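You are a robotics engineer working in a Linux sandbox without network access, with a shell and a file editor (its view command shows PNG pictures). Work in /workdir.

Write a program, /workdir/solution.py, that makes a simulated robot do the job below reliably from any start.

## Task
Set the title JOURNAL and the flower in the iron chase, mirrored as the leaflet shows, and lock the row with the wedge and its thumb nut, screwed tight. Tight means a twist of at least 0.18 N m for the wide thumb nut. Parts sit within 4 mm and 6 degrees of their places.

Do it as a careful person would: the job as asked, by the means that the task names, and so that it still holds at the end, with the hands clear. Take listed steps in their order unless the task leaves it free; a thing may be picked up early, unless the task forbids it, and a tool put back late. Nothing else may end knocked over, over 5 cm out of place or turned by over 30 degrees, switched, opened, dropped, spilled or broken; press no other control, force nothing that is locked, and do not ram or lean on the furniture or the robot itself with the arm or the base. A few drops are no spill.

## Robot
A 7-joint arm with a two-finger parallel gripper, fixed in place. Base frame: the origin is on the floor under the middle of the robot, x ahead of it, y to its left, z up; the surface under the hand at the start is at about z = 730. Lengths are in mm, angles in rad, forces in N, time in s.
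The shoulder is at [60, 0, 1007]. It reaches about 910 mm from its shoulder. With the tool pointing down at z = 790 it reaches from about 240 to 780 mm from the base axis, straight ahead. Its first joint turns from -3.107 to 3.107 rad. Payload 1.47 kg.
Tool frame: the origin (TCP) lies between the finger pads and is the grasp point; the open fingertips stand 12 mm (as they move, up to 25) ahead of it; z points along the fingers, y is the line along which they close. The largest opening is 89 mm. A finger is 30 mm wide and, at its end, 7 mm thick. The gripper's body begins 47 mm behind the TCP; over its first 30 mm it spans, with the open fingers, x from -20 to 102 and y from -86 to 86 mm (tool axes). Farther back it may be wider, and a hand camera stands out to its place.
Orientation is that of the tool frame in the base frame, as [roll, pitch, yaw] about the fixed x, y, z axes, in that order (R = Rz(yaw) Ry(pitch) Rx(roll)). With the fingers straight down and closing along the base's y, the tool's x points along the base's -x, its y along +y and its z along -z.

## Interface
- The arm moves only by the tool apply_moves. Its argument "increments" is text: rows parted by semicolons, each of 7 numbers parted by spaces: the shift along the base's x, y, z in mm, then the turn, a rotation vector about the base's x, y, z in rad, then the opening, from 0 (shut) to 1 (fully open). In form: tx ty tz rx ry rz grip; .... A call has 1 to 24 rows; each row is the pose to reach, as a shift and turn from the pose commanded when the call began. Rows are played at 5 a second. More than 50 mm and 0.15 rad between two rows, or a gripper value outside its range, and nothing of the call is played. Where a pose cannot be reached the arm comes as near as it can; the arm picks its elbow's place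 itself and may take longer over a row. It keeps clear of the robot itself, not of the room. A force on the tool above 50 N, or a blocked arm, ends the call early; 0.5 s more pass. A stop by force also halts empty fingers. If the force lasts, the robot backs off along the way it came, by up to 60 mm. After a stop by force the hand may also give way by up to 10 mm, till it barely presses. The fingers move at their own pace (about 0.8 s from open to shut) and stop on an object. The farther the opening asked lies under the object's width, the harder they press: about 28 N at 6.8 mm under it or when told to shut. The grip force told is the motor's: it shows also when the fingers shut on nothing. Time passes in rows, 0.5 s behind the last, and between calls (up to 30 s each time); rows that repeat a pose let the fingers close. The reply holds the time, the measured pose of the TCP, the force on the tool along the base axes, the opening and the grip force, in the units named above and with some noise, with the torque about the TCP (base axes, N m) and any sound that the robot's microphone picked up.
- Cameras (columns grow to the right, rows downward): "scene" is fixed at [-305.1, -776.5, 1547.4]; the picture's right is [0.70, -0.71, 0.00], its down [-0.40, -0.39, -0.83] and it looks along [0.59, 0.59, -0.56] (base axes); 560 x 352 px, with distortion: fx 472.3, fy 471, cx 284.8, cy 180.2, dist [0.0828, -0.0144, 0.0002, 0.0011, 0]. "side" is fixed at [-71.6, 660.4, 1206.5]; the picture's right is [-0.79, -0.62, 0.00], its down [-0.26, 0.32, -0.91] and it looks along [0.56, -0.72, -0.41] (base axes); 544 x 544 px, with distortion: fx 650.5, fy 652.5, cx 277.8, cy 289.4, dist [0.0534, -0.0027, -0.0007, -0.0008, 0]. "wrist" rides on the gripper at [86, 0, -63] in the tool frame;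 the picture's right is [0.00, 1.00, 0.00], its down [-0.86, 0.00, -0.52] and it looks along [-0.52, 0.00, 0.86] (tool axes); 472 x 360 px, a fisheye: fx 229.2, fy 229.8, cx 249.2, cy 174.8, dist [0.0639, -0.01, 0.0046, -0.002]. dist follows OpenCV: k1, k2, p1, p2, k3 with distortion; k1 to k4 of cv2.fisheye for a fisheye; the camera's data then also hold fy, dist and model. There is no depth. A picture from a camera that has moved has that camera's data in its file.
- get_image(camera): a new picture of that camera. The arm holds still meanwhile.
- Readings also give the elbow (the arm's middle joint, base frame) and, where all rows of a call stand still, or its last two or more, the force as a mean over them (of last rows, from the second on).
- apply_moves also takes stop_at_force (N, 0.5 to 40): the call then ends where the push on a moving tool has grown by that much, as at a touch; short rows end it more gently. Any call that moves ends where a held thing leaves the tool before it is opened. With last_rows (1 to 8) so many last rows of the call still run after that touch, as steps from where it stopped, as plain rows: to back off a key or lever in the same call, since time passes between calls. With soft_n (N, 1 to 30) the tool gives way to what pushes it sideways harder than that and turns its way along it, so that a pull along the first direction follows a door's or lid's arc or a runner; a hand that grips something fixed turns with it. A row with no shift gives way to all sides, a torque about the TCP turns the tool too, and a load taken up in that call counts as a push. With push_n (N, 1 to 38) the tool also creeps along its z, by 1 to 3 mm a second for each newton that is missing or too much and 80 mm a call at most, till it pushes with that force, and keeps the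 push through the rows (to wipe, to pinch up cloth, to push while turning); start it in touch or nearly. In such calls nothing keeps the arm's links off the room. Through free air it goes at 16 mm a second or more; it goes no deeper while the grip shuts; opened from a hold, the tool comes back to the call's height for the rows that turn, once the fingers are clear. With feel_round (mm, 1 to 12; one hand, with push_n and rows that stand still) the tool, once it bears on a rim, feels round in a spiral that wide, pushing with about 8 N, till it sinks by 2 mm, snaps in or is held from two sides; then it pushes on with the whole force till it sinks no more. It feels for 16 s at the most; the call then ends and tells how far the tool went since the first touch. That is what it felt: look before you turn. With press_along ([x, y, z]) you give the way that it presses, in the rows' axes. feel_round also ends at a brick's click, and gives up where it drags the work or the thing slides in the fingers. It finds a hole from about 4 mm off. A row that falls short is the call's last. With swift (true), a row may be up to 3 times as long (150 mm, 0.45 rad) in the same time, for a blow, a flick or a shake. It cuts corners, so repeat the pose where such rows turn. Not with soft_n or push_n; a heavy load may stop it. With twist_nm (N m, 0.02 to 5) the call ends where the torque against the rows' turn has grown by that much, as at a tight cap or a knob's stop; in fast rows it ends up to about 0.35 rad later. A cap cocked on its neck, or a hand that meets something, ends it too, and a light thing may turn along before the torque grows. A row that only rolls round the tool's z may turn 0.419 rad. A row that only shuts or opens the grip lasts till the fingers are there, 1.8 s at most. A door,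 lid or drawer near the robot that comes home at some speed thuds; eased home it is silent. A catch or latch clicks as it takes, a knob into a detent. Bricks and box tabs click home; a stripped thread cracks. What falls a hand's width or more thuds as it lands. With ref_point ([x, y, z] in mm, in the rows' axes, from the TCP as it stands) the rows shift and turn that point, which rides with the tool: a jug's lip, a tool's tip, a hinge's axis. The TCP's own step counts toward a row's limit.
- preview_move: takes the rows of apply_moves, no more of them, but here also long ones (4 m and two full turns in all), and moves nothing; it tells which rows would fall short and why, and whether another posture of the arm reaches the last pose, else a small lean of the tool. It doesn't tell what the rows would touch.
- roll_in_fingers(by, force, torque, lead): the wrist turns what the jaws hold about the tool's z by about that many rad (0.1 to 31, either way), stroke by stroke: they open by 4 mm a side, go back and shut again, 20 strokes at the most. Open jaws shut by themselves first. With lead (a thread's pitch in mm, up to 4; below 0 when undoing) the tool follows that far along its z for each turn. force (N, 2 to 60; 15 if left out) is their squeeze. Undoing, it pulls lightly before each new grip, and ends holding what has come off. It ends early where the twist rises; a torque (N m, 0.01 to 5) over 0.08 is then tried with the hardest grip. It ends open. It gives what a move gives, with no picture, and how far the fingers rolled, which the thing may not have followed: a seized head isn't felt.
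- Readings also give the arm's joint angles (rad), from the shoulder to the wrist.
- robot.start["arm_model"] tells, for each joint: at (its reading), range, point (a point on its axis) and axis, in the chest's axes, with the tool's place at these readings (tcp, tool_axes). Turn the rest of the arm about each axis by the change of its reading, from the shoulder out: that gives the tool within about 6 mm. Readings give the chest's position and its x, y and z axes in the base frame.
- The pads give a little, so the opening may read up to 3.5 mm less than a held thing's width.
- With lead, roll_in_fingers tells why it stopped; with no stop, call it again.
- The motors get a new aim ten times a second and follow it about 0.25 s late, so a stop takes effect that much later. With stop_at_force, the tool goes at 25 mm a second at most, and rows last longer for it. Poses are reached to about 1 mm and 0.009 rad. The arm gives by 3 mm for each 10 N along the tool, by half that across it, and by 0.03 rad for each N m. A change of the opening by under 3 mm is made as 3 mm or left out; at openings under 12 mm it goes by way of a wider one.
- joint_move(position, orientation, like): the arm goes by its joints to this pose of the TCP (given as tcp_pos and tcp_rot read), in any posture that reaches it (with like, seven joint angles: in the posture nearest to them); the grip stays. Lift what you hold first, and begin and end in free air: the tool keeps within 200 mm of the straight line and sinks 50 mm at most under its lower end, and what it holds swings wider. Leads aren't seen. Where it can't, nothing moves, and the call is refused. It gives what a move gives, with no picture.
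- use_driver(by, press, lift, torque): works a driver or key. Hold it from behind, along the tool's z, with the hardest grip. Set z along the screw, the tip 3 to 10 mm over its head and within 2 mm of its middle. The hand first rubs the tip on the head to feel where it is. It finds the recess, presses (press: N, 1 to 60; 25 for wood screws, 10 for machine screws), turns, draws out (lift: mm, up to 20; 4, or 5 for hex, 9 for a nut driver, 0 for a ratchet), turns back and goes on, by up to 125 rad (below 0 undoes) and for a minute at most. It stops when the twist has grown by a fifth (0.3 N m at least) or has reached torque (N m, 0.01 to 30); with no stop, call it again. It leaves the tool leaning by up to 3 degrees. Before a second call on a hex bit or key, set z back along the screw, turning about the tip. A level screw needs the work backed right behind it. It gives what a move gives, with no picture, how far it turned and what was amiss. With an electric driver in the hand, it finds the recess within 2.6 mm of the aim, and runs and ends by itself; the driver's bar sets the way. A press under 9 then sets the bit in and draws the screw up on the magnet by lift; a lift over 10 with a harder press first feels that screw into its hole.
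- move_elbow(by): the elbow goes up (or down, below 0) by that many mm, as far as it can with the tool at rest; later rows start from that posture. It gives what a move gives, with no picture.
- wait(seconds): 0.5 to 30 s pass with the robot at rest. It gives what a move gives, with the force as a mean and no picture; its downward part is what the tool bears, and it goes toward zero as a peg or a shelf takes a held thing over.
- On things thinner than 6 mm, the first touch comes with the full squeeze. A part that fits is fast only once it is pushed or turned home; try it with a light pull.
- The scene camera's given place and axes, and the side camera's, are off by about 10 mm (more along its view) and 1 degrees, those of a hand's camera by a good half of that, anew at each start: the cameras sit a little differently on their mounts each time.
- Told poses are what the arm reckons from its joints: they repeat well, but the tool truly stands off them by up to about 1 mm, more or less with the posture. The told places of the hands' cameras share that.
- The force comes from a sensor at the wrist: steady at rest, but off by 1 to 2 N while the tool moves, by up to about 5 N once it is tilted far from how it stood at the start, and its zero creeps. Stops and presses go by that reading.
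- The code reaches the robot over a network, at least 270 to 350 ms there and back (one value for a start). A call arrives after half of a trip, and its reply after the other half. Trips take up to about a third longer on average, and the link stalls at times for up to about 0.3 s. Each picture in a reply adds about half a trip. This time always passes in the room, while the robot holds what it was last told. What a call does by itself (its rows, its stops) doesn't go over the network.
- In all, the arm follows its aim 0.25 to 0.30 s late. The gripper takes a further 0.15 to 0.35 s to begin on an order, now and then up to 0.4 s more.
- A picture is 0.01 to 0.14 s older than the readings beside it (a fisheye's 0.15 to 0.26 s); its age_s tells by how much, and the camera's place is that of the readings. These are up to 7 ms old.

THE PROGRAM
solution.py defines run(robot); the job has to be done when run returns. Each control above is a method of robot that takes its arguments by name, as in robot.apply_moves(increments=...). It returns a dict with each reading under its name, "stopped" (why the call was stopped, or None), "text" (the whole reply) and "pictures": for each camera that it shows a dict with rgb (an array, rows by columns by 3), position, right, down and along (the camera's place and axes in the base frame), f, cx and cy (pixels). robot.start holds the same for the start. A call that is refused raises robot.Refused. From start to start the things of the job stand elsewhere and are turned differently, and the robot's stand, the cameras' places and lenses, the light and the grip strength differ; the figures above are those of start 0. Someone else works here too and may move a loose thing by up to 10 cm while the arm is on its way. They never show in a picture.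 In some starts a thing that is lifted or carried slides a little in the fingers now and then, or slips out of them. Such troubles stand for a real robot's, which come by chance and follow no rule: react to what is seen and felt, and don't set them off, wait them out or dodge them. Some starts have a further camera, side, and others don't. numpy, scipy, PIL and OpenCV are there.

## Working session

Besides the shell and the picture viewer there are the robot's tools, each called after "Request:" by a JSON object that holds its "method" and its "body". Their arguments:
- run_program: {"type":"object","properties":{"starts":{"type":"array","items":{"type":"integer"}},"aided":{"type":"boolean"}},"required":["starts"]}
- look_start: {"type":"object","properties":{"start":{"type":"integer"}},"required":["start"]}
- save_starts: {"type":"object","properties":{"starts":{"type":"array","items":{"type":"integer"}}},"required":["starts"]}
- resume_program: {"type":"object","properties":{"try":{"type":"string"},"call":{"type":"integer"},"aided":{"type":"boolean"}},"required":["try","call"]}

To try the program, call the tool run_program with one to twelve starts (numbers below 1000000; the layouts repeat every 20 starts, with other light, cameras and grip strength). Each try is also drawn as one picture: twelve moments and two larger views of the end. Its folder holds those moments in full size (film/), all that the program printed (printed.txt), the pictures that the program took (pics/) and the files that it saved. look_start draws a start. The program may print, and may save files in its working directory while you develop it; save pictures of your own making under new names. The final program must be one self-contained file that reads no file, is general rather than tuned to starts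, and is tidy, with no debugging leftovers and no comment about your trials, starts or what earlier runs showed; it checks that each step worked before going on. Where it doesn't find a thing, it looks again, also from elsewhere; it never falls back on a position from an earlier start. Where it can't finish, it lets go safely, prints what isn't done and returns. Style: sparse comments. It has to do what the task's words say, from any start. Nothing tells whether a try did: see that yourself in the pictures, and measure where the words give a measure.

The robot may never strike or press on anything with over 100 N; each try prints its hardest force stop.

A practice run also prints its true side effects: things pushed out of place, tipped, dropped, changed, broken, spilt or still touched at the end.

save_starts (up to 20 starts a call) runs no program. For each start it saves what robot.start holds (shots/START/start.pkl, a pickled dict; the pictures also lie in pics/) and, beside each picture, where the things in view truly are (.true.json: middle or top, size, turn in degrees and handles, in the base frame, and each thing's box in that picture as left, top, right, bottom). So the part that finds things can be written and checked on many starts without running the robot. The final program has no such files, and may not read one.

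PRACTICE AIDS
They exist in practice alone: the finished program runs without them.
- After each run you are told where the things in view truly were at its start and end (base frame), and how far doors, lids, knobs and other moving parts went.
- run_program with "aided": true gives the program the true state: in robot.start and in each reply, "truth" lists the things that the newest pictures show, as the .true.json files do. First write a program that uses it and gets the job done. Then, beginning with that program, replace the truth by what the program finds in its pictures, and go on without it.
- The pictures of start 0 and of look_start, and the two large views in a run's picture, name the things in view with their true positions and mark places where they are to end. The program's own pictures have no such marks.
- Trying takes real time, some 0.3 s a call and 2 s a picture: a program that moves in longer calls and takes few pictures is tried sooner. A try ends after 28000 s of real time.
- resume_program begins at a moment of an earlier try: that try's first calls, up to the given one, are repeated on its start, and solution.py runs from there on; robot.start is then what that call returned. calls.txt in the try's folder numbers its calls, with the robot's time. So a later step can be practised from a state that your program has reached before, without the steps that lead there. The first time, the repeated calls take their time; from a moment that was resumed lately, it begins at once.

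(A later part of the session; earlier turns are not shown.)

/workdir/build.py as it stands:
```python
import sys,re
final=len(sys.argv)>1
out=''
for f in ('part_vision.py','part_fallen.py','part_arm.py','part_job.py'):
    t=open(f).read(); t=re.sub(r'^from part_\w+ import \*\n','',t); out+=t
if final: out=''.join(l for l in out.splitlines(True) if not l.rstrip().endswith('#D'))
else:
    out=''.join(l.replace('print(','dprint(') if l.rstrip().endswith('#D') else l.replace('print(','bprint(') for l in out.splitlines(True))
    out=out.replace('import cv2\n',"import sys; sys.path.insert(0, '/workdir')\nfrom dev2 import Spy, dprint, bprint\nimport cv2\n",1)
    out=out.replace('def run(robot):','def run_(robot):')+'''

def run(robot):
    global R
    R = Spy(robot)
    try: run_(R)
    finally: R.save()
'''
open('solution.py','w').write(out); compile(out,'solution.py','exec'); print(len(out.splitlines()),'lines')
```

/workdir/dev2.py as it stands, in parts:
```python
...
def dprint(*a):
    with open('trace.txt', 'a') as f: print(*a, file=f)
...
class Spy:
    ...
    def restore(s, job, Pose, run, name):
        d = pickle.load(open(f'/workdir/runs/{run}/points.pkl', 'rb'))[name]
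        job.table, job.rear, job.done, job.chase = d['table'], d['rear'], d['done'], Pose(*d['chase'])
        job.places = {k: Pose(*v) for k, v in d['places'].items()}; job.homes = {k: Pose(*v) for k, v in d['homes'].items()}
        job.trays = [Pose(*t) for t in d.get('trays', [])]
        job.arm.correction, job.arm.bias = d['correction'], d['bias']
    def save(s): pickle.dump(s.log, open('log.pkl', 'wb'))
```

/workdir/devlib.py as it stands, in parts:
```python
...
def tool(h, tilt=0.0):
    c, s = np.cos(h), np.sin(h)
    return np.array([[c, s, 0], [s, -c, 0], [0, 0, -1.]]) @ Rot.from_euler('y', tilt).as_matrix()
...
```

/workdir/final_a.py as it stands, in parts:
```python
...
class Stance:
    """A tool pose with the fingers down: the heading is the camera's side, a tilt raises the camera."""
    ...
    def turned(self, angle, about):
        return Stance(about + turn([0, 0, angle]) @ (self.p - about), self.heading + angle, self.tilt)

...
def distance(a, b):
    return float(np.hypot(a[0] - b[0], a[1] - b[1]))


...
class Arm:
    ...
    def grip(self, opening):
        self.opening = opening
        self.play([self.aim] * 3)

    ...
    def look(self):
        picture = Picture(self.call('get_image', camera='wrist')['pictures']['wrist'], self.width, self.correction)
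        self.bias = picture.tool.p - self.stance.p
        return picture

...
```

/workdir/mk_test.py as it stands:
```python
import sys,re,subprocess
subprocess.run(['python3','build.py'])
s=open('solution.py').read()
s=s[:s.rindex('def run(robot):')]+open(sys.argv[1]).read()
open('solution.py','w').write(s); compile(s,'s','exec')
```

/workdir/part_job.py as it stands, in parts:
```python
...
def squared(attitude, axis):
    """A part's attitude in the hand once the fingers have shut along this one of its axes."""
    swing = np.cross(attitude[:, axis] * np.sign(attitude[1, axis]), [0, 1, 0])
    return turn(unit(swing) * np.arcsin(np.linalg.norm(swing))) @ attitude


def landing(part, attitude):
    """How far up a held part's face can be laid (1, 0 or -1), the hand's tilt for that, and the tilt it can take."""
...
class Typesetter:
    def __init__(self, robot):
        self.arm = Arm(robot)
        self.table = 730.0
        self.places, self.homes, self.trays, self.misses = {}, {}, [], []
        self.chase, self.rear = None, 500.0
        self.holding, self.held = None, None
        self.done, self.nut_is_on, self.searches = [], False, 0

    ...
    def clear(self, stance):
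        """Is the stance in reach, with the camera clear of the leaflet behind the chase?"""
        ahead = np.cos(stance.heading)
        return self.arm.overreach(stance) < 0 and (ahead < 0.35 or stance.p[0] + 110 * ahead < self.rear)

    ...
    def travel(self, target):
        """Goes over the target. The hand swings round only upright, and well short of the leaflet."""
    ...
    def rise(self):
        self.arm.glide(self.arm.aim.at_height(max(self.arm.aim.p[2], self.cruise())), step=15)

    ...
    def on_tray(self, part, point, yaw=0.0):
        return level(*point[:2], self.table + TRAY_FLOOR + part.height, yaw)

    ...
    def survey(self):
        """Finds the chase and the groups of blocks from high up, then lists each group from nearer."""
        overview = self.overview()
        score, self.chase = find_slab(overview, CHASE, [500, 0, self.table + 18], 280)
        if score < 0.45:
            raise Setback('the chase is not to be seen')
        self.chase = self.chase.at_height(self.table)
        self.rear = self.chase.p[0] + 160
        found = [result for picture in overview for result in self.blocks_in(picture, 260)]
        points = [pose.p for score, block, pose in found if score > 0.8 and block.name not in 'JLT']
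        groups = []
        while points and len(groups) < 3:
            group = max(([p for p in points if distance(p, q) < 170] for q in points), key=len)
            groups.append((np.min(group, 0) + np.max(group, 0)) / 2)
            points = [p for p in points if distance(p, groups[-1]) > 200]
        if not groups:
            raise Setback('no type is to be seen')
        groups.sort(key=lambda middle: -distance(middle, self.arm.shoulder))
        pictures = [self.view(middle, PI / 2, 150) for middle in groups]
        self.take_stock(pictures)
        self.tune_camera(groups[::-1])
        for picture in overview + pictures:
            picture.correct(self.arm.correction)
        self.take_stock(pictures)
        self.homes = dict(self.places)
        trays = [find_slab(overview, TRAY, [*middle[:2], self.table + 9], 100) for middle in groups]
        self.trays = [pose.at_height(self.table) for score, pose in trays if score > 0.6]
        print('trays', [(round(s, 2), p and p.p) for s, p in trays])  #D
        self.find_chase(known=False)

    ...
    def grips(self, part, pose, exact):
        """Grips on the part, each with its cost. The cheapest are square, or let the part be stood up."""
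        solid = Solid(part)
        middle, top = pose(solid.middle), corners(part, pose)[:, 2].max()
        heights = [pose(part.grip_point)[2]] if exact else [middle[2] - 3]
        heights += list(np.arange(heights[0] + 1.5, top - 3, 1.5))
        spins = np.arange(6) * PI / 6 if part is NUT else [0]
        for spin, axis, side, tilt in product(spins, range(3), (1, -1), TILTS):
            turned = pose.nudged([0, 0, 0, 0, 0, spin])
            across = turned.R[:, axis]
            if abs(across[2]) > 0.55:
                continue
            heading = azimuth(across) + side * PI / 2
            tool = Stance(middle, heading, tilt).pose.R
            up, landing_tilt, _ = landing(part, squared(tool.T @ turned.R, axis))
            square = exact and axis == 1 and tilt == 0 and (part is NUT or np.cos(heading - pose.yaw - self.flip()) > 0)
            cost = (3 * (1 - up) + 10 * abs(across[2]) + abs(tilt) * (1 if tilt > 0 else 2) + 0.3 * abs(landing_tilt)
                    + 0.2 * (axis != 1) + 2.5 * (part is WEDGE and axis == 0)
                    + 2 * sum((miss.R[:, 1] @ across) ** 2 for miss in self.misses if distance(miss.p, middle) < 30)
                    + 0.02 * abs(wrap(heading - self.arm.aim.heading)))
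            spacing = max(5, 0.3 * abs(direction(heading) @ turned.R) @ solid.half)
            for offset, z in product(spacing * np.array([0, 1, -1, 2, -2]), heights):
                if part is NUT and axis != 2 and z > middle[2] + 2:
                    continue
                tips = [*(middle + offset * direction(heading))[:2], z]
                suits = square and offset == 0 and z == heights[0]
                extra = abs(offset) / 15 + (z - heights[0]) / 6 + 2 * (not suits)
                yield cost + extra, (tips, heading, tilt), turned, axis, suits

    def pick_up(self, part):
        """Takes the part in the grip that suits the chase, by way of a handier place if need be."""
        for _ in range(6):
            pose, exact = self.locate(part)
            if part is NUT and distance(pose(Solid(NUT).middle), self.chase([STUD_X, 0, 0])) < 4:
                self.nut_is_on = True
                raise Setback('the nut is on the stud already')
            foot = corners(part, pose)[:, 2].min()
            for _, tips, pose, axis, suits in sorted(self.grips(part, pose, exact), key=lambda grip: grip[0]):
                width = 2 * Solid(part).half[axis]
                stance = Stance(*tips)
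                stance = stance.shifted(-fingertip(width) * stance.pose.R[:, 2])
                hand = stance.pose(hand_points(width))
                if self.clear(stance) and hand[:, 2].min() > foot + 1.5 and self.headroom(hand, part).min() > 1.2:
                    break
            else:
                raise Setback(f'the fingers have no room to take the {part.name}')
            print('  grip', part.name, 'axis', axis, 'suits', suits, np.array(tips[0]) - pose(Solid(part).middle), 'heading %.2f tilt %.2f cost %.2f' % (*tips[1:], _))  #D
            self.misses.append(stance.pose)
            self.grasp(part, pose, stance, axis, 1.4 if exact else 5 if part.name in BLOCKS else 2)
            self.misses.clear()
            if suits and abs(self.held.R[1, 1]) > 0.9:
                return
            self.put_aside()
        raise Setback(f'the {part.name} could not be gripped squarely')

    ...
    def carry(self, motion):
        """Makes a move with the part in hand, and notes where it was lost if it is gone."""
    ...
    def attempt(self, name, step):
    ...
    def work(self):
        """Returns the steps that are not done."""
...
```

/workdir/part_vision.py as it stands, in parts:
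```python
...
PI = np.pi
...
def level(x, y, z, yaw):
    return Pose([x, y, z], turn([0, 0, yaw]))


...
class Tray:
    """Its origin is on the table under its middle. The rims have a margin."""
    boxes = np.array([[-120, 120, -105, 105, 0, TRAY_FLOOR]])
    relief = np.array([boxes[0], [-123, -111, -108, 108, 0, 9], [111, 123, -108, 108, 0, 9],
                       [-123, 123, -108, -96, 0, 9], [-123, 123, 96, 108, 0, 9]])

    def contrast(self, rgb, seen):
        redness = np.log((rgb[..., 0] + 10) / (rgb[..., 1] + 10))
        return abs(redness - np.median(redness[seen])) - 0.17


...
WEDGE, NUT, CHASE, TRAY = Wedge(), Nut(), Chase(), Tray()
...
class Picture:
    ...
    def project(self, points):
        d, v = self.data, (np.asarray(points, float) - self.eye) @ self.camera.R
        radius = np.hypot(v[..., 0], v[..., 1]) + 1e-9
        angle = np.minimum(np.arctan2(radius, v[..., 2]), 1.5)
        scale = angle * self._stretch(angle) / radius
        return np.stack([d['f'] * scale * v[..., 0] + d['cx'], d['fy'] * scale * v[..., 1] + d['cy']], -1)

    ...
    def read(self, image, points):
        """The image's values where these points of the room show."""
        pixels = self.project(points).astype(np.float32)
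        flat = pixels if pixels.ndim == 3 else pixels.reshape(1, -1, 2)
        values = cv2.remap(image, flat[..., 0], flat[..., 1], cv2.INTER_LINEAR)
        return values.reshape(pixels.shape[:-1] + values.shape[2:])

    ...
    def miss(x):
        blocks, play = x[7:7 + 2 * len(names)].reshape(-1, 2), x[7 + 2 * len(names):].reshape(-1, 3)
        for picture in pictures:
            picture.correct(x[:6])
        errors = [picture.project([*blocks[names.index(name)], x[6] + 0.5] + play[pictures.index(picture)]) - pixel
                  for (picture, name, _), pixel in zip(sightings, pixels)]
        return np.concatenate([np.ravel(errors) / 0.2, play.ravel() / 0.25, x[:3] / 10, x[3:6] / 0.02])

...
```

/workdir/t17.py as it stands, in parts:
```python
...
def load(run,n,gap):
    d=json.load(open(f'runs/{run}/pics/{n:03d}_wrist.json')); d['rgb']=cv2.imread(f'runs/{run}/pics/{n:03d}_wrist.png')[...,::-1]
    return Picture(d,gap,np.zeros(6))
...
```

```bash
cd /workdir; cat > tq.sh <<'E'
grep -v "seen\|touch\|gripped\|SETBACK\|LOST\|NOTE\|^the .* slipped\|track\|held \|lower \|pushed\|  row \|proof\|^cal\|^stock" runs/$1/trace.txt | sed -e "s/{'name': //; s/'size[^]]*], //; s/, 'foot.*//; s/glyph 0.50 //" | cut -c1-150
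E
sh tq.sh 042_start59
```

```text
  grip wedge axis 1 suits True [ 0.   0.  -0.5] heading 1.61 tilt 0.00 cost 0.00
== RESULT 0 True 0 [438.0, 54.0, 744.0] [424.0, 308.0, 734.0]
'dark wooden wedge', 'centre': [375.0, 260.0, 740.0], 'yaw': -37.0, 'tilt': 0
  fallen wedge 0.70 [373.77 260.15 740.65] up 1.00 [[375.0, 260.0, 740.0], 0] n 25
  fallen wedge 0.86 [374.19 260.38 741.96] up 1.00 [[375.0, 260.0, 740.0], 0] n 35
  grip wedge axis 1 suits False [ 0.  0. -3.] heading -0.65 tilt 0.00 cost 2.05
  aside wedge up 1 tilt -0.00 [425.08 249.13 762.27] heading -1.57 score 84
  fallen wedge 0.81 [424.13 249.56 741.06] up 1.00 [[424.0, 249.0, 740.0], 0] n 65
  grip wedge axis 1 suits True [ 0.   0.  -0.5] heading 1.57 tilt 0.00 cost 0.06
== RESULT 1 True 0 [438.0, 54.0, 744.0] [424.0, 308.0, 734.0]
'dark wooden wedge', 'centre': [379.0, 186.0, 736.0], 'yaw': 2.0, 'tilt': 0
  fallen wedge 0.78 [379.02 186.6  736.75] up 1.00 [[379.0, 186.0, 736.0], 0] n 98
  grip wedge axis 0 suits False [  0.3 -10.   -0.5] heading -1.54 tilt 0.00 cost 5.37
  aside wedge up 1 tilt 0.00 [415.47 249.49 760.37] heading 3.14 score 84
  fallen wedge 0.78 [423.51 249.86 741.45] up 1.00 [[424.0, 249.0, 740.0], 0] n 126
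  grip wedge axis 1 suits True [ 0.   0.  -0.5] heading 1.57 tilt 0.00 cost 0.06
== RESULT 2 True 0 [438.0, 54.0, 744.0] [424.0, 308.0, 734.0]
'dark wooden wedge', 'centre': [318.0, 164.0, 736.0], 'yaw': -6.0, 'tilt': 180
  fallen wedge 0.83 [317.5  165.71 737.37] up -1.00 [[318.0, 164.0, 736.0], 180] n 161
  grip wedge axis 1 suits False [-9.12  0.94  3.  ] heading -3.24 tilt -0.49 cost 7.98
  aside wedge up 0 tilt 1.09 [425.08 226.56 787.93] heading 1.57 score 88
  fallen wedge 0.72 [424.2  218.37 744.56] up 0.99 [[425.0, 217.0, 744.0], 8] n 191
  grip wedge axis 1 suits False [ 0.  0. -3.] heading -1.55 tilt 0.00 cost 2.05
  aside wedge up 1 tilt -0.15 [425.08 248.19 762.29] heading -1.57 score 86
  fallen wedge 0.76 [424.86 252.57 741.93] up 1.00 [[425.0, 252.0, 740.0], 0] n 219
  grip wedge axis 1 suits True [ 0.   0.  -0.5] heading -1.57 tilt 0.00 cost 0.00
== RESULT 3 True 0 [438.0, 54.0, 744.0] [424.0, 308.0, 734.0]
'dark wooden wedge', 'centre': [393.0, 175.0, 736.0], 'yaw': 21.0, 'tilt': 0
  fallen wedge 0.81 [393.07 175.79 737.68] up 1.00 [[393.0, 175.0, 736.0], 0] n 250
  grip wedge axis 0 suits False [ 3.56 -9.35 -0.5 ] heading -1.21 tilt 0.00 cost 5.37
  aside wedge up 1 tilt 0.00 [434.66 251.49 760.31] heading 0.00 score 84
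  fallen wedge 0.77 [424.21 251.91 741.9 ] up 1.00 [[425.0, 251.0, 740.0], 0] n 280
  grip wedge axis 1 suits True [ 0.   0.  -0.5] heading -1.57 tilt 0.00 cost 0.00
== RESULT 4 True 0 [438.0, 54.0, 744.0] [424.0, 308.0, 734.0]
'dark wooden wedge', 'centre': [390.0, 226.0, 743.0], 'yaw': -85.0, 'tilt': 6
  fallen wedge 0.74 [389.84 227.38 744.37] up 1.00 [[390.0, 227.0, 743.0], 6] n 309
  grip wedge axis 1 suits False [ 0.  0. -3.] heading -1.49 tilt 0.00 cost 2.03
  aside wedge up 1 tilt -0.09 [425.08 247.56 762.08] heading -1.57 score 86
  fallen wedge 0.80 [425.34 250.87 741.2 ] up 1.00 [[425.0, 250.0, 740.0], 0] n 337
  grip wedge axis 1 suits True [ 0.   0.  -0.5] heading 1.58 tilt 0.00 cost 0.06
== RESULT 5 True 0 [438.0, 54.0, 744.0] [424.0, 308.0, 734.0]
'dark wooden wedge', 'centre': [375.0, 170.0, 736.0], 'yaw': -89.0, 'tilt': 0
  fallen wedge 0.84 [374.31 170.62 737.48] up 1.00 [[375.0, 170.0, 736.0], 0] n 368
  grip wedge axis 1 suits True [ 0.   0.  -0.5] heading 1.60 tilt 0.00 cost 0.06
== RESULT 6 True 0 [438.0, 54.0, 744.0] [424.0, 308.0, 734.0]
'dark wooden wedge', 'centre': [374.0, 145.0, 736.0], 'yaw': -21.0, 'tilt': 180
  fallen wedge 0.80 [373.77 145.81 737.49] up -1.00 [[374.0, 145.0, 736.0], 180] n 401
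  grip wedge axis 0 suits False [0. 0. 0.] heading 1.20 tilt -0.35 cost 9.36
  aside wedge up 0 tilt 1.17 [426.08 232.7  760.9 ] heading 1.57 score 89
  fallen wedge 0.75 [426.26 249.76 750.22] up -0.00 [[427.0, 249.0, 749.0], 90] n 426
  grip wedge axis 2 suits False [ 0.  0. -3.] heading 3.14 tilt 0.00 cost 5.24
  aside wedge up 0 tilt 0.01 [426.2  250.49 771.44] heading 3.14 score 85
  fallen wedge 0.78 [425.51 251.59 750.51] up 0.01 [[426.0, 251.0, 749.0], 90] n 451
  grip wedge axis 2 suits False [ 0.  0. -3.] heading -0.00 tilt 0.00 cost 5.30
  aside wedge up 0 tilt 0.01 [426.1  250.49 771.31] heading 0.00 score 85
  fallen wedge 0.74 [427.27 251.51 750.48] up -0.00 [[427.0, 251.0, 749.0], 90] n 474
  grip wedge axis 2 suits False [ 0.  0. -3.] heading 3.15 tilt 0.00 cost 5.26
  aside wedge up 0 tilt 0.00 [426.07 250.49 771.46] heading 3.14 score 85
  fallen wedge 0.75 [424.89 251.82 750.35] up 0.01 [[425.0, 251.0, 749.0], 90] n 497
  grip wedge axis 2 suits False [ 0.  0. -3.] heading 3.14 tilt 0.00 cost 5.35
  aside wedge up 0 tilt -0.01 [425.95 250.49 770.86] heading 3.14 score 85
  fallen wedge 0.73 [425.6  251.48 750.1 ] up 0.00 [[426.0, 251.0, 749.0], 90] n 522
  grip wedge axis 2 suits False [ 0.  0. -3.] heading 3.14 tilt 0.00 cost 5.28
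  aside wedge up 0 tilt -0.01 [425.44 250.49 771.35] heading 3.14 score 85
  fallen wedge 0.79 [425.87 251.69 750.08] up 0.02 [[426.0, 251.0, 749.0], 90] n 548
  grip wedge axis 2 suits False [ 0.  0. -3.] heading -0.01 tilt 0.00 cost 5.41
  aside wedge up 0 tilt 0.01 [425.62 250.49 771.3 ] heading 0.00 score 85
  fallen wedge 0.75 [427.12 251.47 750.41] up 0.01 [[428.0, 251.0, 749.0], 90] n 571
  grip wedge axis 2 suits False [ 0.  0. -3.] heading -0.00 tilt 0.00 cost 5.29
  aside wedge up 0 tilt -0.01 [426.17 250.49 771.1 ] heading 0.00 score 85
  fallen wedge 0.76 [426.31 251.83 750.48] up 0.01 [[426.0, 251.0, 749.0], 90] n 593
  grip wedge axis 2 suits False [ 0.  0. -3.] heading -0.01 tilt 0.00 cost 5.36
  aside wedge up 0 tilt 0.00 [426.25 250.49 771.21] heading 0.00 score 85
  fallen wedge 0.76 [426.43 251.75 750.54] up -0.01 [[427.0, 251.0, 749.0], 90] n 616
  grip wedge axis 2 suits False [ 0.  0. -3.] heading -0.01 tilt 0.00 cost 5.32
  aside wedge up 0 tilt -0.01 [426.2  250.49 770.89] heading 0.00 score 85
  fallen wedge 0.78 [426.38 251.62 750.78] up 0.02 [[427.0, 251.0, 749.0], 90] n 639
  grip wedge axis 2 suits False [ 0.  0. -3.] heading -0.00 tilt 0.00 cost 5.41
  aside wedge up 0 tilt -0.01 [426.03 250.49 770.96] heading 0.00 score 85
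  fallen wedge 0.75 [426.1  251.61 750.56] up 0.01 [[426.0, 251.0, 749.0], 90] n 661
  grip wedge axis 2 suits False [ 0.  0. -3.] heading 3.15 tilt 0.00 cost 5.35
  aside wedge up 0 tilt -0.00 [426.05 250.49 771.08] heading 3.14 score 85
  fallen wedge 0.79 [425.   250.62 748.98] up 0.01 [[426.0, 250.0, 749.0], 90] n 690
  grip wedge axis 2 suits False [ 0.  0. -3.] heading -0.01 tilt 0.00 cost 5.36
  aside wedge up 0 tilt 0.01 [425.56 250.49 770.95] heading 0.00 score 85
  fallen wedge 0.73 [426.28 251.33 749.92] up -0.02 [[427.0, 251.0, 749.0], 90] n 713
  grip wedge axis 2 suits False [ 0.  0. -3.] heading -0.01 tilt 0.00 cost 5.44
  aside wedge up 0 tilt 0.00 [426.29 250.49 770.98] heading 0.00 score 85
  fallen wedge 0.77 [426.58 251.22 750.3 ] up 0.01 [[427.0, 251.0, 749.0], 90] n 735
  grip wedge axis 2 suits False [ 0.  0. -3.] heading -0.01 tilt 0.00 cost 5.32
  aside wedge up 0 tilt 0.01 [425.38 250.49 771.13] heading 0.00 score 85
  fallen wedge 0.78 [425.9  251.61 750.69] up 0.00 [[426.0, 251.0, 749.0], 90] n 758
  grip wedge axis 2 suits False [ 0.  0. -3.] heading -0.01 tilt 0.00 cost 5.25
  aside wedge up 0 tilt 0.01 [425.72 250.49 770.89] heading 0.00 score 85
  fallen wedge 0.77 [426.05 250.77 750.27] up 0.00 [[426.0, 250.0, 749.0], 90] n 781
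  grip wedge axis 2 suits False [ 0.  0. -3.] heading -0.01 tilt 0.00 cost 5.28
  aside wedge up 0 tilt -0.01 [426.27 250.49 771.16] heading 0.00 score 85
  fallen wedge 0.77 [426.3  250.93 750.2 ] up 0.02 [[426.0, 250.0, 749.0], 90] n 803
  grip wedge axis 2 suits False [ 0.  0. -3.] heading -0.01 tilt 0.00 cost 5.39
  aside wedge up 0 tilt 0.01 [425.73 250.49 770.88] heading 0.00 score 85
  fallen wedge 0.81 [424.46 250.29 748.99] up -0.01 [[426.0, 250.0, 749.0], 90] n 831
  grip wedge axis 2 suits False [ 0.  0. -3.] heading 3.16 tilt 0.00 cost 5.32
  aside wedge up 0 tilt 0.00 [426.45 250.49 771.39] heading 3.14 score 85
  fallen wedge 0.74 [426.63 250.9  749.92] up 0.01 [[427.0, 250.0, 749.0], 90] n 856
  grip wedge axis 2 suits False [ 0.  0. -3.] heading -0.01 tilt 0.00 cost 5.30
  aside wedge up 0 tilt -0.01 [425.66 250.49 770.58] heading 0.00 score 85
  fallen wedge 0.77 [425.69 251.02 750.43] up 0.02 [[426.0, 250.0, 749.0], 90] n 878
  grip wedge axis 2 suits False [ 0.  0. -3.] heading 3.15 tilt 0.00 cost 5.45
  aside wedge up 0 tilt 0.01 [426.41 250.49 771.23] heading 3.14 score 85
  fallen wedge 0.77 [426.2  250.79 750.62] up -0.00 [[426.0, 250.0, 749.0], 90] n 901
  grip wedge axis 2 suits False [ 0.  0. -3.] heading -0.01 tilt 0.00 cost 5.25
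  aside wedge up 0 tilt 0.01 [425.74 250.49 770.62] heading 0.00 score 85
  fallen wedge 0.76 [425.29 251.83 750.76] up 0.01 [[426.0, 251.0, 749.0], 90] n 923
  grip wedge axis 2 suits False [ 0.  0. -3.] heading -0.02 tilt 0.00 cost 5.32
  aside wedge up 0 tilt 0.00 [426.23 250.49 770.93] heading 0.00 score 85
  fallen wedge 0.75 [426.52 251.04 750.04] up 0.01 [[427.0, 250.0, 749.0], 90] n 946
  grip wedge axis 2 suits False [ 0.  0. -3.] heading 3.14 tilt 0.00 cost 5.29
  aside wedge up 0 tilt -0.00 [425.89 250.49 770.62] heading 3.14 score 85
  fallen wedge 0.78 [424.39 250.75 748.75] up 0.01 [[426.0, 250.0, 749.0], 90] n 975
  grip wedge axis 2 suits False [ 0.  0. -3.] heading 3.15 tilt 0.00 cost 5.37
  aside wedge up 0 tilt -0.00 [425.72 250.49 771.  ] heading 3.14 score 85
  fallen wedge 0.76 [426.59 250.4  749.31] up -0.01 [[427.0, 249.0, 749.0], 90] n 1000
  grip wedge axis 2 suits False [ 0.  0. -3.] heading 3.15 tilt 0.00 cost 5.33
  aside wedge up 0 tilt -0.01 [425.55 250.49 771.36] heading 3.14 score 85
  fallen wedge 0.76 [425.57 251.79 750.86] up 0.01 [[426.0, 251.0, 749.0], 90] n 1023
  grip wedge axis 2 suits False [ 0.  0. -3.] heading 3.15 tilt 0.00 cost 5.36
  aside wedge up 0 tilt 0.00 [425.67 250.49 771.22] heading 3.14 score 85
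  fallen wedge 0.77 [425.32 251.46 750.26] up 0.01 [[425.0, 250.0, 749.0], 90] n 1046
  grip wedge axis 2 suits False [ 0.  0. -3.] heading -0.02 tilt 0.00 cost 5.28
  aside wedge up 0 tilt 0.00 [426.2  250.49 770.89] heading 0.00 score 85
  fallen wedge 0.78 [426.11 251.27 750.3 ] up -0.00 [[426.0, 251.0, 749.0], 90] n 1069
  grip wedge axis 2 suits False [ 0.  0. -3.] heading 3.14 tilt 0.00 cost 5.27
  aside wedge up 0 tilt -0.01 [425.94 250.49 770.69] heading 3.14 score 85
  fallen wedge 0.78 [425.19 250.99 750.27] up 0.02 [[426.0, 250.0, 749.0], 90] n 1092
  grip wedge axis 2 suits False [ 0.  0. -3.] heading -0.00 tilt 0.00 cost 5.39
  aside wedge up 0 tilt -0.00 [426.51 250.49 771.45] heading 0.00 score 85
  fallen wedge 0.79 [426.23 250.88 749.07] up 0.02 [[427.0, 251.0, 749.0], 90] n 1118
  grip wedge axis 2 suits False [ 0.  0. -3.] heading 3.14 tilt 0.00 cost 5.39
  aside wedge up 0 tilt -0.01 [426.33 250.49 770.64] heading 3.14 score 85
  fallen wedge 0.80 [426.17 251.55 748.69] up -0.01 [[427.0, 251.0, 749.0], 90] n 1143
  grip wedge axis 2 suits False [ 0.  0. -3.] heading -0.00 tilt 0.00 cost 5.31
  aside wedge up 0 tilt 0.01 [425.44 250.49 771.04] heading 0.00 score 85
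  fallen wedge 0.74 [426.11 251.57 749.47] up -0.00 [[426.0, 251.0, 749.0], 90] n 1165
  grip wedge axis 2 suits False [ 0.  0. -3.] heading -0.01 tilt 0.00 cost 5.26
  aside wedge up 0 tilt -0.02 [426.65 250.49 771.63] heading 0.00 score 85
  fallen wedge 0.76 [425.88 251.15 750.44] up 0.00 [[426.0, 250.0, 749.0], 90] n 1188
  grip wedge axis 2 suits False [ 0.  0. -3.] heading -0.01 tilt 0.00 cost 5.26
  aside wedge up 0 tilt 0.01 [425.63 250.49 770.92] heading 0.00 score 85
  fallen wedge 0.76 [426.32 251.75 750.39] up 0.03 [[427.0, 251.0, 749.0], 90] n 1211
  grip wedge axis 2 suits False [ 0.  0. -3.] heading -0.01 tilt 0.00 cost 5.57
  aside wedge up 0 tilt -0.01 [425.79 250.49 771.  ] heading 0.00 score 85
  fallen wedge 0.78 [425.99 251.33 750.19] up 0.01 [[426.0, 251.0, 749.0], 90] n 1233
  grip wedge axis 2 suits False [ 0.  0. -3.] heading 3.14 tilt 0.00 cost 5.34
  aside wedge up 0 tilt 0.01 [426.51 250.49 770.73] heading 3.14 score 85
  fallen wedge 0.79 [424.14 250.6  748.52] up 0.01 [[425.0, 251.0, 749.0], 90] n 1260
  grip wedge axis 2 suits False [ 0.  0. -3.] heading 3.14 tilt 0.00 cost 5.32
  aside wedge up 0 tilt -0.00 [426.2  250.49 770.76] heading 3.14 score 85
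  fallen wedge 0.80 [425.89 251.76 748.76] up -0.01 [[427.0, 252.0, 749.0], 90] n 1285
  grip wedge axis 2 suits False [ 0.  0. -3.] heading 3.14 tilt 0.00 cost 5.30
  aside wedge up 0 tilt -0.00 [425.93 250.49 770.95] heading 3.14 score 85
  fallen wedge 0.75 [425.8  251.31 749.71] up 0.01 [[427.0, 251.0, 749.0], 90] n 1308
  grip wedge axis 2 suits False [ 0.  0. -3.] heading -0.01 tilt 0.00 cost 5.32
  aside wedge up 0 tilt -0.00 [426.49 250.49 771.79] heading 0.00 score 85
  fallen wedge 0.78 [426.27 251.23 750.43] up 0.00 [[427.0, 251.0, 749.0], 90] n 1330
  grip wedge axis 2 suits False [ 0.  0. -3.] heading 3.14 tilt 0.00 cost 5.24
  aside wedge up 0 tilt -0.00 [425.55 250.49 771.41] heading 3.14 score 85
  fallen wedge 0.75 [425.39 250.29 750.27] up 0.00 [[426.0, 250.0, 749.0], 90] n 1355
  grip wedge axis 2 suits False [ 0.  0. -3.] heading -0.01 tilt 0.00 cost 5.26
  aside wedge up 0 tilt 0.00 [425.75 250.49 770.92] heading 0.00 score 85
  fallen wedge 0.76 [426.04 251.25 750.61] up 0.00 [[427.0, 250.0, 749.0], 90] n 1378
  grip wedge axis 2 suits False [ 0.  0. -3.] heading -0.01 tilt 0.00 cost 5.28
  aside wedge up 0 tilt 0.01 [426.21 250.49 770.81] heading 0.00 score 85
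  fallen wedge 0.81 [425.38 250.56 748.96] up 0.01 [[426.0, 250.0, 749.0], 90] n 1406
  grip wedge axis 2 suits False [ 0.  0. -3.] heading -0.00 tilt 0.00 cost 5.32
  aside wedge up 0 tilt 0.01 [425.77 250.49 771.31] heading 0.00 score 85
  fallen wedge 0.76 [425.61 251.76 750.16] up 0.01 [[426.0, 251.0, 749.0], 90] n 1429
  grip wedge axis 2 suits False [ 0.  0. -3.] heading -0.01 tilt 0.00 cost 5.29
  aside wedge up 0 tilt 0.02 [425.55 250.49 771.29] heading 0.00 score 85
  fallen wedge 0.78 [426.56 250.95 750.56] up -0.01 [[427.0, 250.0, 749.0], 90] n 1452
  grip wedge axis 2 suits False [ 0.  0. -3.] heading 3.14 tilt 0.00 cost 5.29
  aside wedge up 0 tilt -0.00 [425.85 250.49 771.06] heading 3.14 score 85
  fallen wedge 0.75 [425.14 251.08 750.68] up 0.00 [[425.0, 250.0, 749.0], 90] n 1475
  grip wedge axis 2 suits False [ 0.  0. -3.] heading -0.01 tilt 0.00 cost 5.25
  aside wedge up 0 tilt 0.01 [426.05 250.49 770.81] heading 0.00 score 85
  fallen wedge 0.76 [426.76 251.22 750.15] up 0.00 [[427.0, 250.0, 749.0], 90] n 1498
  grip wedge axis 2 suits False [ 0.  0. -3.] heading 3.15 tilt 0.00 cost 5.27
  aside wedge up 0 tilt 0.00 [425.15 250.49 770.79] heading 3.14 score 85
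  fallen wedge 0.78 [424.15 251.88 750.17] up 0.02 [[424.0, 251.0, 749.0], 90] n 1521
  grip wedge axis 2 suits False [ 0.  0. -3.] heading -0.00 tilt 0.00 cost 5.41
  aside wedge up 0 tilt -0.00 [425.84 250.49 771.15] heading 0.00 score 85
  fallen wedge 0.83 [425.57 249.98 748.79] up 0.00 [[427.0, 250.0, 749.0], 90] n 1547
  grip wedge axis 2 suits False [ 0.  0. -3.] heading -0.01 tilt 0.00 cost 5.25
  aside wedge up 0 tilt 0.01 [425.21 250.49 771.24] heading 0.00 score 85
  fallen wedge 0.81 [425.94 251.99 748.88] up 0.01 [[427.0, 252.0, 749.0], 90] n 1570
  grip wedge axis 2 suits False [ 0.  0. -3.] heading -0.00 tilt 0.00 cost 5.31
  aside wedge up 0 tilt 0.02 [425.84 250.49 771.46] heading 0.00 score 85
  fallen wedge 0.77 [426.46 251.15 749.77] up -0.00 [[427.0, 250.0, 749.0], 90] n 1593
  grip wedge axis 2 suits False [ 0.  0. -3.] heading -0.01 tilt 0.00 cost 5.24
  aside wedge up 0 tilt -0.00 [426.05 250.49 771.28] heading 0.00 score 85
  fallen wedge 0.75 [426.62 251.54 750.69] up 0.01 [[426.0, 251.0, 749.0], 90] n 1616
  grip wedge axis 2 suits False [ 0.  0. -3.] heading -0.01 tilt 0.00 cost 5.29
  aside wedge up 0 tilt -0.01 [426.42 250.49 771.09] heading 0.00 score 85
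  fallen wedge 0.78 [425.03 251.21 750.27] up 0.01 [[425.0, 250.0, 749.0], 90] n 1638
  grip wedge axis 2 suits False [ 0.  0. -3.] heading -0.00 tilt 0.00 cost 5.31
  aside wedge up 0 tilt -0.01 [425.79 250.49 770.67] heading 0.00 score 85
  fallen wedge 0.78 [425.82 250.83 750.71] up 0.00 [[426.0, 250.0, 749.0], 90] n 1660
  grip wedge axis 2 suits False [ 0.  0. -3.] heading -0.02 tilt 0.00 cost 5.24
  aside wedge up 0 tilt -0.01 [425.86 250.49 771.08] heading 0.00 score 85
== RESULT 7 False 90 [438.0, 54.0, 744.0] [424.0, 308.0, 734.0]
```

```bash
cd /workdir
python3 - <<'E'
def sub(f,a,b):
    s=open(f).read(); assert s.count(a)==1,(f,a,s.count(a)); open(f,'w').write(s.replace(a,b))
sub('part_job.py','''2.5 * (part is WEDGE and axis == 0)
''','''2.5 * (part is WEDGE and axis == 0 and pose.R[2, 2] < -0.5)
''')
sub('part_job.py','''            self.misses.clear()
            if suits and abs(self.held.R[1, 1]) > 0.9:
                return
''','''            if suits and abs(self.held.R[1, 1]) > 0.9:
                return self.misses.clear()
''')
s=open('part_job.py').read().replace('self.misses','self.tried').replace('(miss.R[:, 1] @ across) ** 2 for miss in self.tried if distance(miss.p, middle)','(tool.R[:, 1] @ across) ** 2 for tool in self.tried if distance(tool.p, middle)')
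s=s.replace('''            tool = Stance(middle, heading, tilt).pose.R
            up, landing_tilt, _ = landing(part, squared(tool.T @ turned.R, axis))''','''            up, landing_tilt, _ = landing(part, squared(Stance(middle, heading, tilt).pose.R.T @ turned.R, axis))''')
s=s.replace('''The cheapest are square, or let the part be stood up."""''','''The cheapest are square or let it be stood up, and are untried."""''')
open('part_job.py','w').write(s)
E
cat > wtest.py <<'E'
def run(robot):
    global R
    R = Spy(robot); job = Typesetter(R); arm = job.arm
    R.restore(job, Pose, '032_start59', 'wedge'); rng = np.random.default_rng(7)
    job.trays = [level(426, 306, job.table, 0.05), level(444, -291, job.table, -0.15)]
    job.places['wedge'] = job.on_tray(WEDGE, [426, 250], 0)
    globals()['bprint'] = dprint
    def drop(part):
        y = 170 if part is WEDGE else -175
        p = [rng.uniform(340, 420), y + rng.normal(0, 15)]
        st = Stance([*p[:2], job.table + rng.uniform(82, 100)], rng.uniform(1.5, 3.2), rng.uniform(-0.3, 0.5))
        job.carry(lambda: job.travel(st)); arm.grip(arm.width + 15); job.carry(lambda: arm.grip(0))
    try:
        for k in range(12):
            part = WEDGE if k < 4 else NUT; n0 = R.n
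            ok = job.attempt('x', lambda: job.pick_up(part)); arm.look()
            dprint('== RESULT', k, ok, R.th[part.name]['tilt'], R.th['chase']['centre'], R.th['tray']['centre'])
            if not ok: break
            if k == 3: job.attempt('x', job.put_aside); continue
            try: drop(part)
            except Setback as e: dprint(e)
            job.rise()
    finally: R.save()
E
python3 mk_test.py wtest.py; sed -n 410,418p runs/042_start59/calls.txt; awk '$1>=404 && $1<=416' runs/042_start59/all.txt | cut -c1-120; wc -l runs/042_start59/calls.txt
```

```text
1534 lines
410 936.0 s apply_moves
411 937.8 s apply_moves
412 939.4 s apply_moves
413 944.8 s apply_moves
414 947.5 s apply_moves
415 949.4 s apply_moves
416 950.9 s apply_moves
417 952.5 s apply_moves
418 952.9 s get_image
405 apply_moves {} 1412.5 [376.6, 151.0, 787.3] [-3.142, 0.347, 1.204] F [2.2, -0.3, -1.3] T [-0.01, 0.34, -0.12] w 72.5
406 apply_moves {'stop_at_force': 4} 1416.8 [376.6, 151.2, 757.3] [-3.142, 0.347, 1.204] F [2.5, 0.1, -1.7] T [-0.09, 0.
407 apply_moves {} 1419.2 [376.4, 151.5, 757.4] [3.136, 0.351, 1.204] F [2.1, 0.0, -1.7] T [-0.06, 0.33, -0.12] w 60.8 2
408 apply_moves {} 1421.2 [376.7, 151.2, 812.1] [3.136, 0.351, 1.204] F [2.4, 0.0, -2.1] T [-0.09, 0.37, -0.12] w 60.8 2
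409 apply_moves {} 1424.5 [426.5, 232.6, 812.3] [3.14, -1.0, 1.564] F [-2.8, -1.9, -0.3] T [0.16, -0.21, -0.38] w 60.8 2
410 apply_moves {'stop_at_force': 3.5} 1430.0 [425.9, 232.9, 767.8] [3.142, -0.998, 1.564] F [-2.8, -2.2, -0.5] T [0.22,
411 apply_moves {'stop_at_force': 3.5} 1433.0 [426.4, 233.3, 762.7] [-3.14, -0.998, 1.562] F [-2.7, -1.7, 0.4] T [0.21, 
412 apply_moves {} 1434.8 [426.5, 233.3, 762.7] [-3.14, -0.998, 1.571] F [-2.8, -1.9, -0.3] T [0.19, -0.22, -0.38] w 70.
413 apply_moves {} 1436.3 [425.7, 233.2, 790.8] [3.142, -0.998, 1.569] F [-2.8, -2.1, -0.6] T [0.24, -0.21, -0.38] w 70.
414 apply_moves {} 1442.0 [419.0, 281.1, 823.4] [3.14, -0.003, -0.314] F [1.6, -0.8, -2.1] T [0.12, 0.23, -0.01] w 59.5 
415 apply_moves {} 1445.0 [413.9, 312.8, 830.7] [-3.137, -0.003, -1.569] F [1.3, -0.7, -1.7] T [0.12, 0.19, -0.01] w 59.
1888 runs/042_start59/calls.txt
```

Request:
{"method": "resume_program", "body": {"try": "042_start59", "call": 629, "aided": true}}

```text
start 59: the program ran to its end; ended at 2710 s after 545 calls; force stops 0; side effects: none; picture: runs/043_start59/film.png
truly, at the start (base frame, mm): iron type chase middle [438.0, 54.0, 744.0], turned -23.0 degrees; letter j block middle [505.0, -360.0, 746.0], turned -95.0 degrees; letter o block middle [496.0, 253.0, 746.0], turned -92.0 degrees; letter u block middle [383.0, -226.0, 746.0], turned -96.0 degrees; letter r block middle [492.0, 369.0, 746.0], turned -90.0 degrees; letter n block middle [521.0, -245.0, 746.0], turned -94.0 degrees; letter a block middle [452.0, -235.0, 746.0], turned -95.0 degrees; letter l block middle [422.0, 366.0, 746.0], turned -92.0 degrees; flower ornament block middle [426.0, 250.0, 746.0], turned -86.0 degrees; dark wooden wedge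 middle [353.0, 323.0, 740.0], turned -88.0 degrees; wide thumb nut middle [369.0, -323.0, 739.0], turned -98.0 degrees; typesetting leaflet middle [710.0, -14.0, 863.0], turned -93.0 degrees; letter e block middle [494.0, 311.0, 746.0], turned -90.0 degrees; green type tray middle [424.0, 308.0, 734.0], turned -88.0 degrees
truly, at the end (base frame, mm): iron type chase middle [438.0, 54.0, 744.0], turned -23.0 degrees; letter j block middle [545.0, 8.0, 752.0], turned -23.0 degrees; letter o block middle [526.0, 16.0, 752.0], turned -23.0 degrees; letter u block middle [504.0, 25.0, 752.0], turned -23.0 degrees; letter r block middle [484.0, 34.0, 752.0], turned -23.0 degrees; letter n block middle [462.0, 43.0, 752.0], turned -23.0 degrees; letter a block middle [439.0, 54.0, 752.0], turned -23.0 degrees; letter l block middle [418.0, 63.0, 752.0], turned -23.0 degrees; flower ornament block middle [396.0, 72.0, 752.0], turned -24.0 degrees; dark wooden wedge middle [425.0, 251.0, 740.0], turned -90.0 degrees; wide thumb nut middle [357.0, -197.0, 739.0], turned 164.0 degrees; red type tray middle [444.0, -293.0, 734.0], turned -98.0 degrees; letter k block middle [436.0, -350.0, 746.0], turned -95.0 degrees; letter t block middle [513.0, -303.0, 746.0], turned -94.0 degrees; typesetting leaflet middle [710.0, -14.0, 863.0], turned -93.0 degrees; folded blue t-shirt middle [425.0, -580.0, 740.0], turned -91.0 degrees
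```

```bash
cd /workdir; sh tq.sh 043_start59 | head -90
```

```text
  fallen wedge 0.76 [431.82 285.64 740.21] up -1.00 [[433.0, 286.0, 740.0], 180] n 12
  fallen wedge 0.81 [431.84 285.97 740.75] up -1.00 [[433.0, 286.0, 740.0], 180] n 22
  grip wedge axis 1 suits False [0. 0. 3.] heading -1.72 tilt -0.49 cost 7.33
  aside wedge up 0 tilt 1.10 [425.08 225.82 778.7 ] heading 1.57 score 88
  fallen wedge 0.71 [433.89 215.3  745.24] up 0.98 [[435.0, 215.0, 745.0], 10] n 48
  fallen wedge 0.77 [434.28 215.37 746.08] up 0.98 [[435.0, 215.0, 745.0], 10] n 58
  grip wedge axis 1 suits False [ 0.  0. -3.] heading -1.47 tilt 0.00 cost 2.25
  aside wedge up 1 tilt -0.18 [425.08 248.01 762.06] heading -1.57 score 86
  fallen wedge 0.80 [424.78 252.6  741.06] up 1.00 [[425.0, 252.0, 740.0], 0] n 86
  grip wedge axis 1 suits True [ 0.   0.  -0.5] heading -1.57 tilt 0.00 cost 1.95
'dark wooden wedge', 'centre': [423.0, 252.0, 740.0], 'yaw': 90.0, 'tilt': 0
x: the wedge slipped from the fingers
  fallen wedge 0.78 [422.3  252.81 741.35] up 1.00 [[423.0, 252.0, 740.0], 0] n 111
  grip wedge axis 0 suits False [0. 0. 1.] heading 3.14 tilt 0.00 cost 2.53
  aside wedge up 1 tilt 0.00 [425.   251.49 761.98] heading 3.14 score 85
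  fallen wedge 0.76 [424.83 252.77 741.48] up 1.00 [[425.0, 252.0, 740.0], 0] n 143
  grip wedge axis 1 suits True [ 0.   0.  -0.5] heading -1.57 tilt 0.00 cost 3.95
== RESULT 0 True 1 [438.0, 54.0, 744.0] [425.0, 312.0, 734.0]
'dark wooden wedge', 'centre': [403.0, 246.0, 740.0], 'yaw': -163.0, 'tilt': 180
  fallen wedge 0.81 [403.09 247.09 741.39] up -1.00 [[403.0, 246.0, 740.0], 180] n 169
  grip wedge axis 1 suits False [0. 0. 3.] heading 3.45 tilt -0.49 cost 7.33
  aside wedge up 0 tilt 1.07 [425.08 226.17 778.52] heading 1.57 score 89
  fallen wedge 0.73 [425.17 249.57 765.66] up 0.00 [[426.0, 249.0, 764.0], 90] n 195
  grip wedge axis 1 suits False [ 0.  0. -3.] heading 1.55 tilt -0.21 cost 2.92
  aside wedge up 1 tilt 1.36 [425.08 230.71 762.62] heading 1.57 score 90
  fallen wedge 0.81 [424.14 251.48 741.48] up 1.00 [[425.0, 251.0, 740.0], 0] n 226
  grip wedge axis 1 suits True [ 0.   0.  -0.5] heading 1.57 tilt 0.00 cost 2.06
== RESULT 1 True 0 [438.0, 54.0, 744.0] [425.0, 312.0, 734.0]
'dark wooden wedge', 'centre': [403.0, 173.0, 736.0], 'yaw': -16.0, 'tilt': 0
  fallen wedge 0.79 [403.34 174.24 736.69] up 1.00 [[403.0, 173.0, 736.0], 0] n 257
  grip wedge axis 0 suits False [-2.56 -9.67 -0.5 ] heading -1.83 tilt 0.00 cost 2.87
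  aside wedge up 1 tilt 0.00 [415.15 249.49 760.16] heading 3.14 score 84
  fallen wedge 0.79 [425.07 250.97 741.19] up 1.00 [[426.0, 250.0, 740.0], 0] n 285
  grip wedge axis 1 suits True [ 0.   0.  -0.5] heading 1.57 tilt 0.00 cost 0.06
== RESULT 2 True 0 [438.0, 54.0, 744.0] [425.0, 312.0, 734.0]
'dark wooden wedge', 'centre': [365.0, 167.0, 736.0], 'yaw': -21.0, 'tilt': 0
  fallen wedge 0.82 [364.6  167.79 737.88] up 1.00 [[365.0, 167.0, 736.0], 0] n 324
  grip wedge axis 0 suits False [-3.51 -9.36 -0.5 ] heading -1.93 tilt 0.00 cost 2.87
  aside wedge up 1 tilt 0.00 [414.88 249.49 760.12] heading 3.14 score 84
  fallen wedge 0.84 [424.21 250.38 740.81] up 1.00 [[425.0, 250.0, 740.0], 0] n 354
  grip wedge axis 1 suits True [ 0.   0.  -0.5] heading 1.57 tilt 0.00 cost 0.06
== RESULT 3 True 0 [438.0, 54.0, 744.0] [425.0, 312.0, 734.0]
  aside wedge up 1 tilt 0.00 [425.08 249.18 765.09] heading 1.57 score 85
  grip nut axis 1 suits True [ 0.   0.  -2.5] heading -1.57 tilt 0.00 cost 0.00
== RESULT 4 True 0 [438.0, 54.0, 744.0] [444.0, -293.0, 734.0]
'wide thumb nut', 'centre': [345.0, -225.0, 742.0], 'yaw': 95.0, 'tilt': 165
  grip nut axis 1 suits True [ 0.   0.  -2.5] heading 1.57 tilt 0.00 cost 0.00
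x: the fingers missed the nut
  grip nut axis 1 suits True [ 0.   0.  -2.5] heading 0.00 tilt 0.00 cost 0.03
== RESULT 5 True 180 [438.0, 54.0, 744.0] [444.0, -293.0, 734.0]
'wide thumb nut', 'centre': [357.0, -197.0, 739.0], 'yaw': 164.0, 'tilt': 180
x: the fingers have no room to take the nut
x: the fingers have no room to take the nut
x: the fingers have no room to take the nut
x: the fingers have no room to take the nut
x: the fingers have no room to take the nut
x: the fingers have no room to take the nut
x: the fingers have no room to take the nut
x: the fingers have no room to take the nut
x: the fingers have no room to take the nut
== RESULT 6 False 180 [438.0, 54.0, 744.0] [444.0, -293.0, 734.0]
```

```bash
cd /workdir; cat > t29.py <<'E'
from part_job import *
import pickle
from PIL import Image
L=pickle.load(open('runs/043_start59/log.pkl','rb')); c0=list(pickle.load(open('runs/032_start59/points.pkl','rb')).values())[-1]['correction']
ims=[]
for x in L:
    t=x['truth'].get('nut')
    if t and 370<x['n']<440:
        p=Picture(x['pic'],x['gap'],c0); c=np.array(t['centre'])
        if np.linalg.norm(c-p.eye)<190:
            u,v=p.project(c).round().astype(int)
            if 35<u<430 and 35<v<325:
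                im=cv2.resize(p.rgb[v-35:v+35,u-35:u+35].astype(np.uint8),(210,210),interpolation=cv2.INTER_CUBIC); cv2.putText(im,f"{x['n']} t{t['tilt']}",(3,14),0,.5,(255,255,255)); ims.append(im)
ims=ims[:18]; ims+=[ims[0]*0]*(-len(ims)%6)
Image.fromarray(np.vstack([np.hstack(ims[k:k+6]) for k in range(0,len(ims),6)])).save('v/a.png'); print(L[-1]['truth']['nut'])
E
python3 t29.py
```

```text
{'name': 'wide thumb nut', 'centre': [357.0, -197.0, 739.0], 'size': [26.0, 26.0, 10.0], 'yaw': 164.0, 'tilt': 180, 'foot_top_z': [734.0, 744.0]}
```

View /workdir/v/a.png

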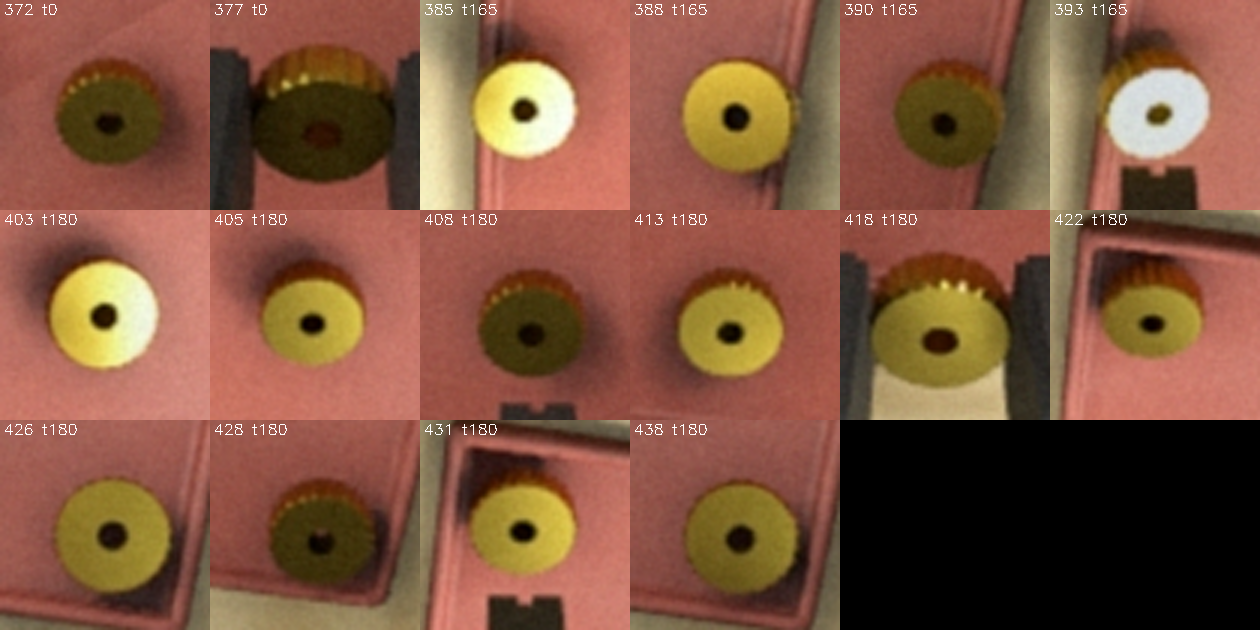

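```bash
cd /workdir
python3 - <<'E'
def sub(f,a,b):
    s=open(f).read(); assert s.count(a)==1,(f,a,s.count(a)); open(f,'w').write(s.replace(a,b))
sub('part_vision.py','''[-123, -111, -108, 108, 0, 9], [111, 123, -108, 108, 0, 9],
                       [-123, 123, -108, -96, 0, 9], [-123, 123, 96, 108, 0, 9]])''','''[-123, -114, -108, 108, 0, 9], [114, 123, -108, 108, 0, 9],
                       [-123, 123, -108, -99, 0, 9], [-123, 123, 99, 108, 0, 9]])''')
sub('part_job.py',"np.arange(heights[0] + 1.5, top - 3, 1.5)","np.arange(heights[0] + 1, top - 3.2, 1.0)")
E
cat > wtest.py <<'E'
def run(robot):
    global R
    R = Spy(robot); job = Typesetter(R); arm = job.arm
    R.restore(job, Pose, '032_start59', 'wedge')
    job.trays = [level(426, 310, job.table, 0.05), level(444, -291, job.table, -0.15)]
    job.places['wedge'] = job.on_tray(WEDGE, [425, 262], -PI / 2); job.places['nut'] = job.on_tray(NUT, [357, -197])
    try: print(job.work()); dprint(R.th['nut'])
    finally: R.save()
E
python3 mk_test.py wtest.py; awk '$1>=418 && $1<=424' runs/043_start59/all.txt | cut -c1-120
```

```text
1534 lines
419 apply_moves {} 2411.3 [357.0, -178.5, 822.5] [3.14, 0.269, 1.573] F [3.9, -0.6, -2.2] T [0.03, 0.56, -0.17] w 25.5 2
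420 apply_moves {} 2413.4 [357.2, -178.6, 822.6] [3.14, 0.267, 1.573] F [3.7, -0.6, -2.0] T [0.02, 0.54, -0.17] w 40.8 0
421 apply_moves {} 2415.6 [357.2, -178.5, 822.6] [3.14, 0.267, 1.573] F [3.8, -0.6, -1.9] T [0.02, 0.55, -0.17] w 0.0 14
423 apply_moves {} 2417.2 [357.2, -178.5, 822.6] [3.14, 0.267, 1.573] F [3.7, -0.6, -1.8] T [0.02, 0.54, -0.16] w 0.0 14
424 apply_moves {} 2422.9 [357.6, -132.9, 828.0] [3.136, -0.004, -1.07] F [2.6, -1.1, -1.8] T [0.17, 0.38, -0.02] w 59.5
```

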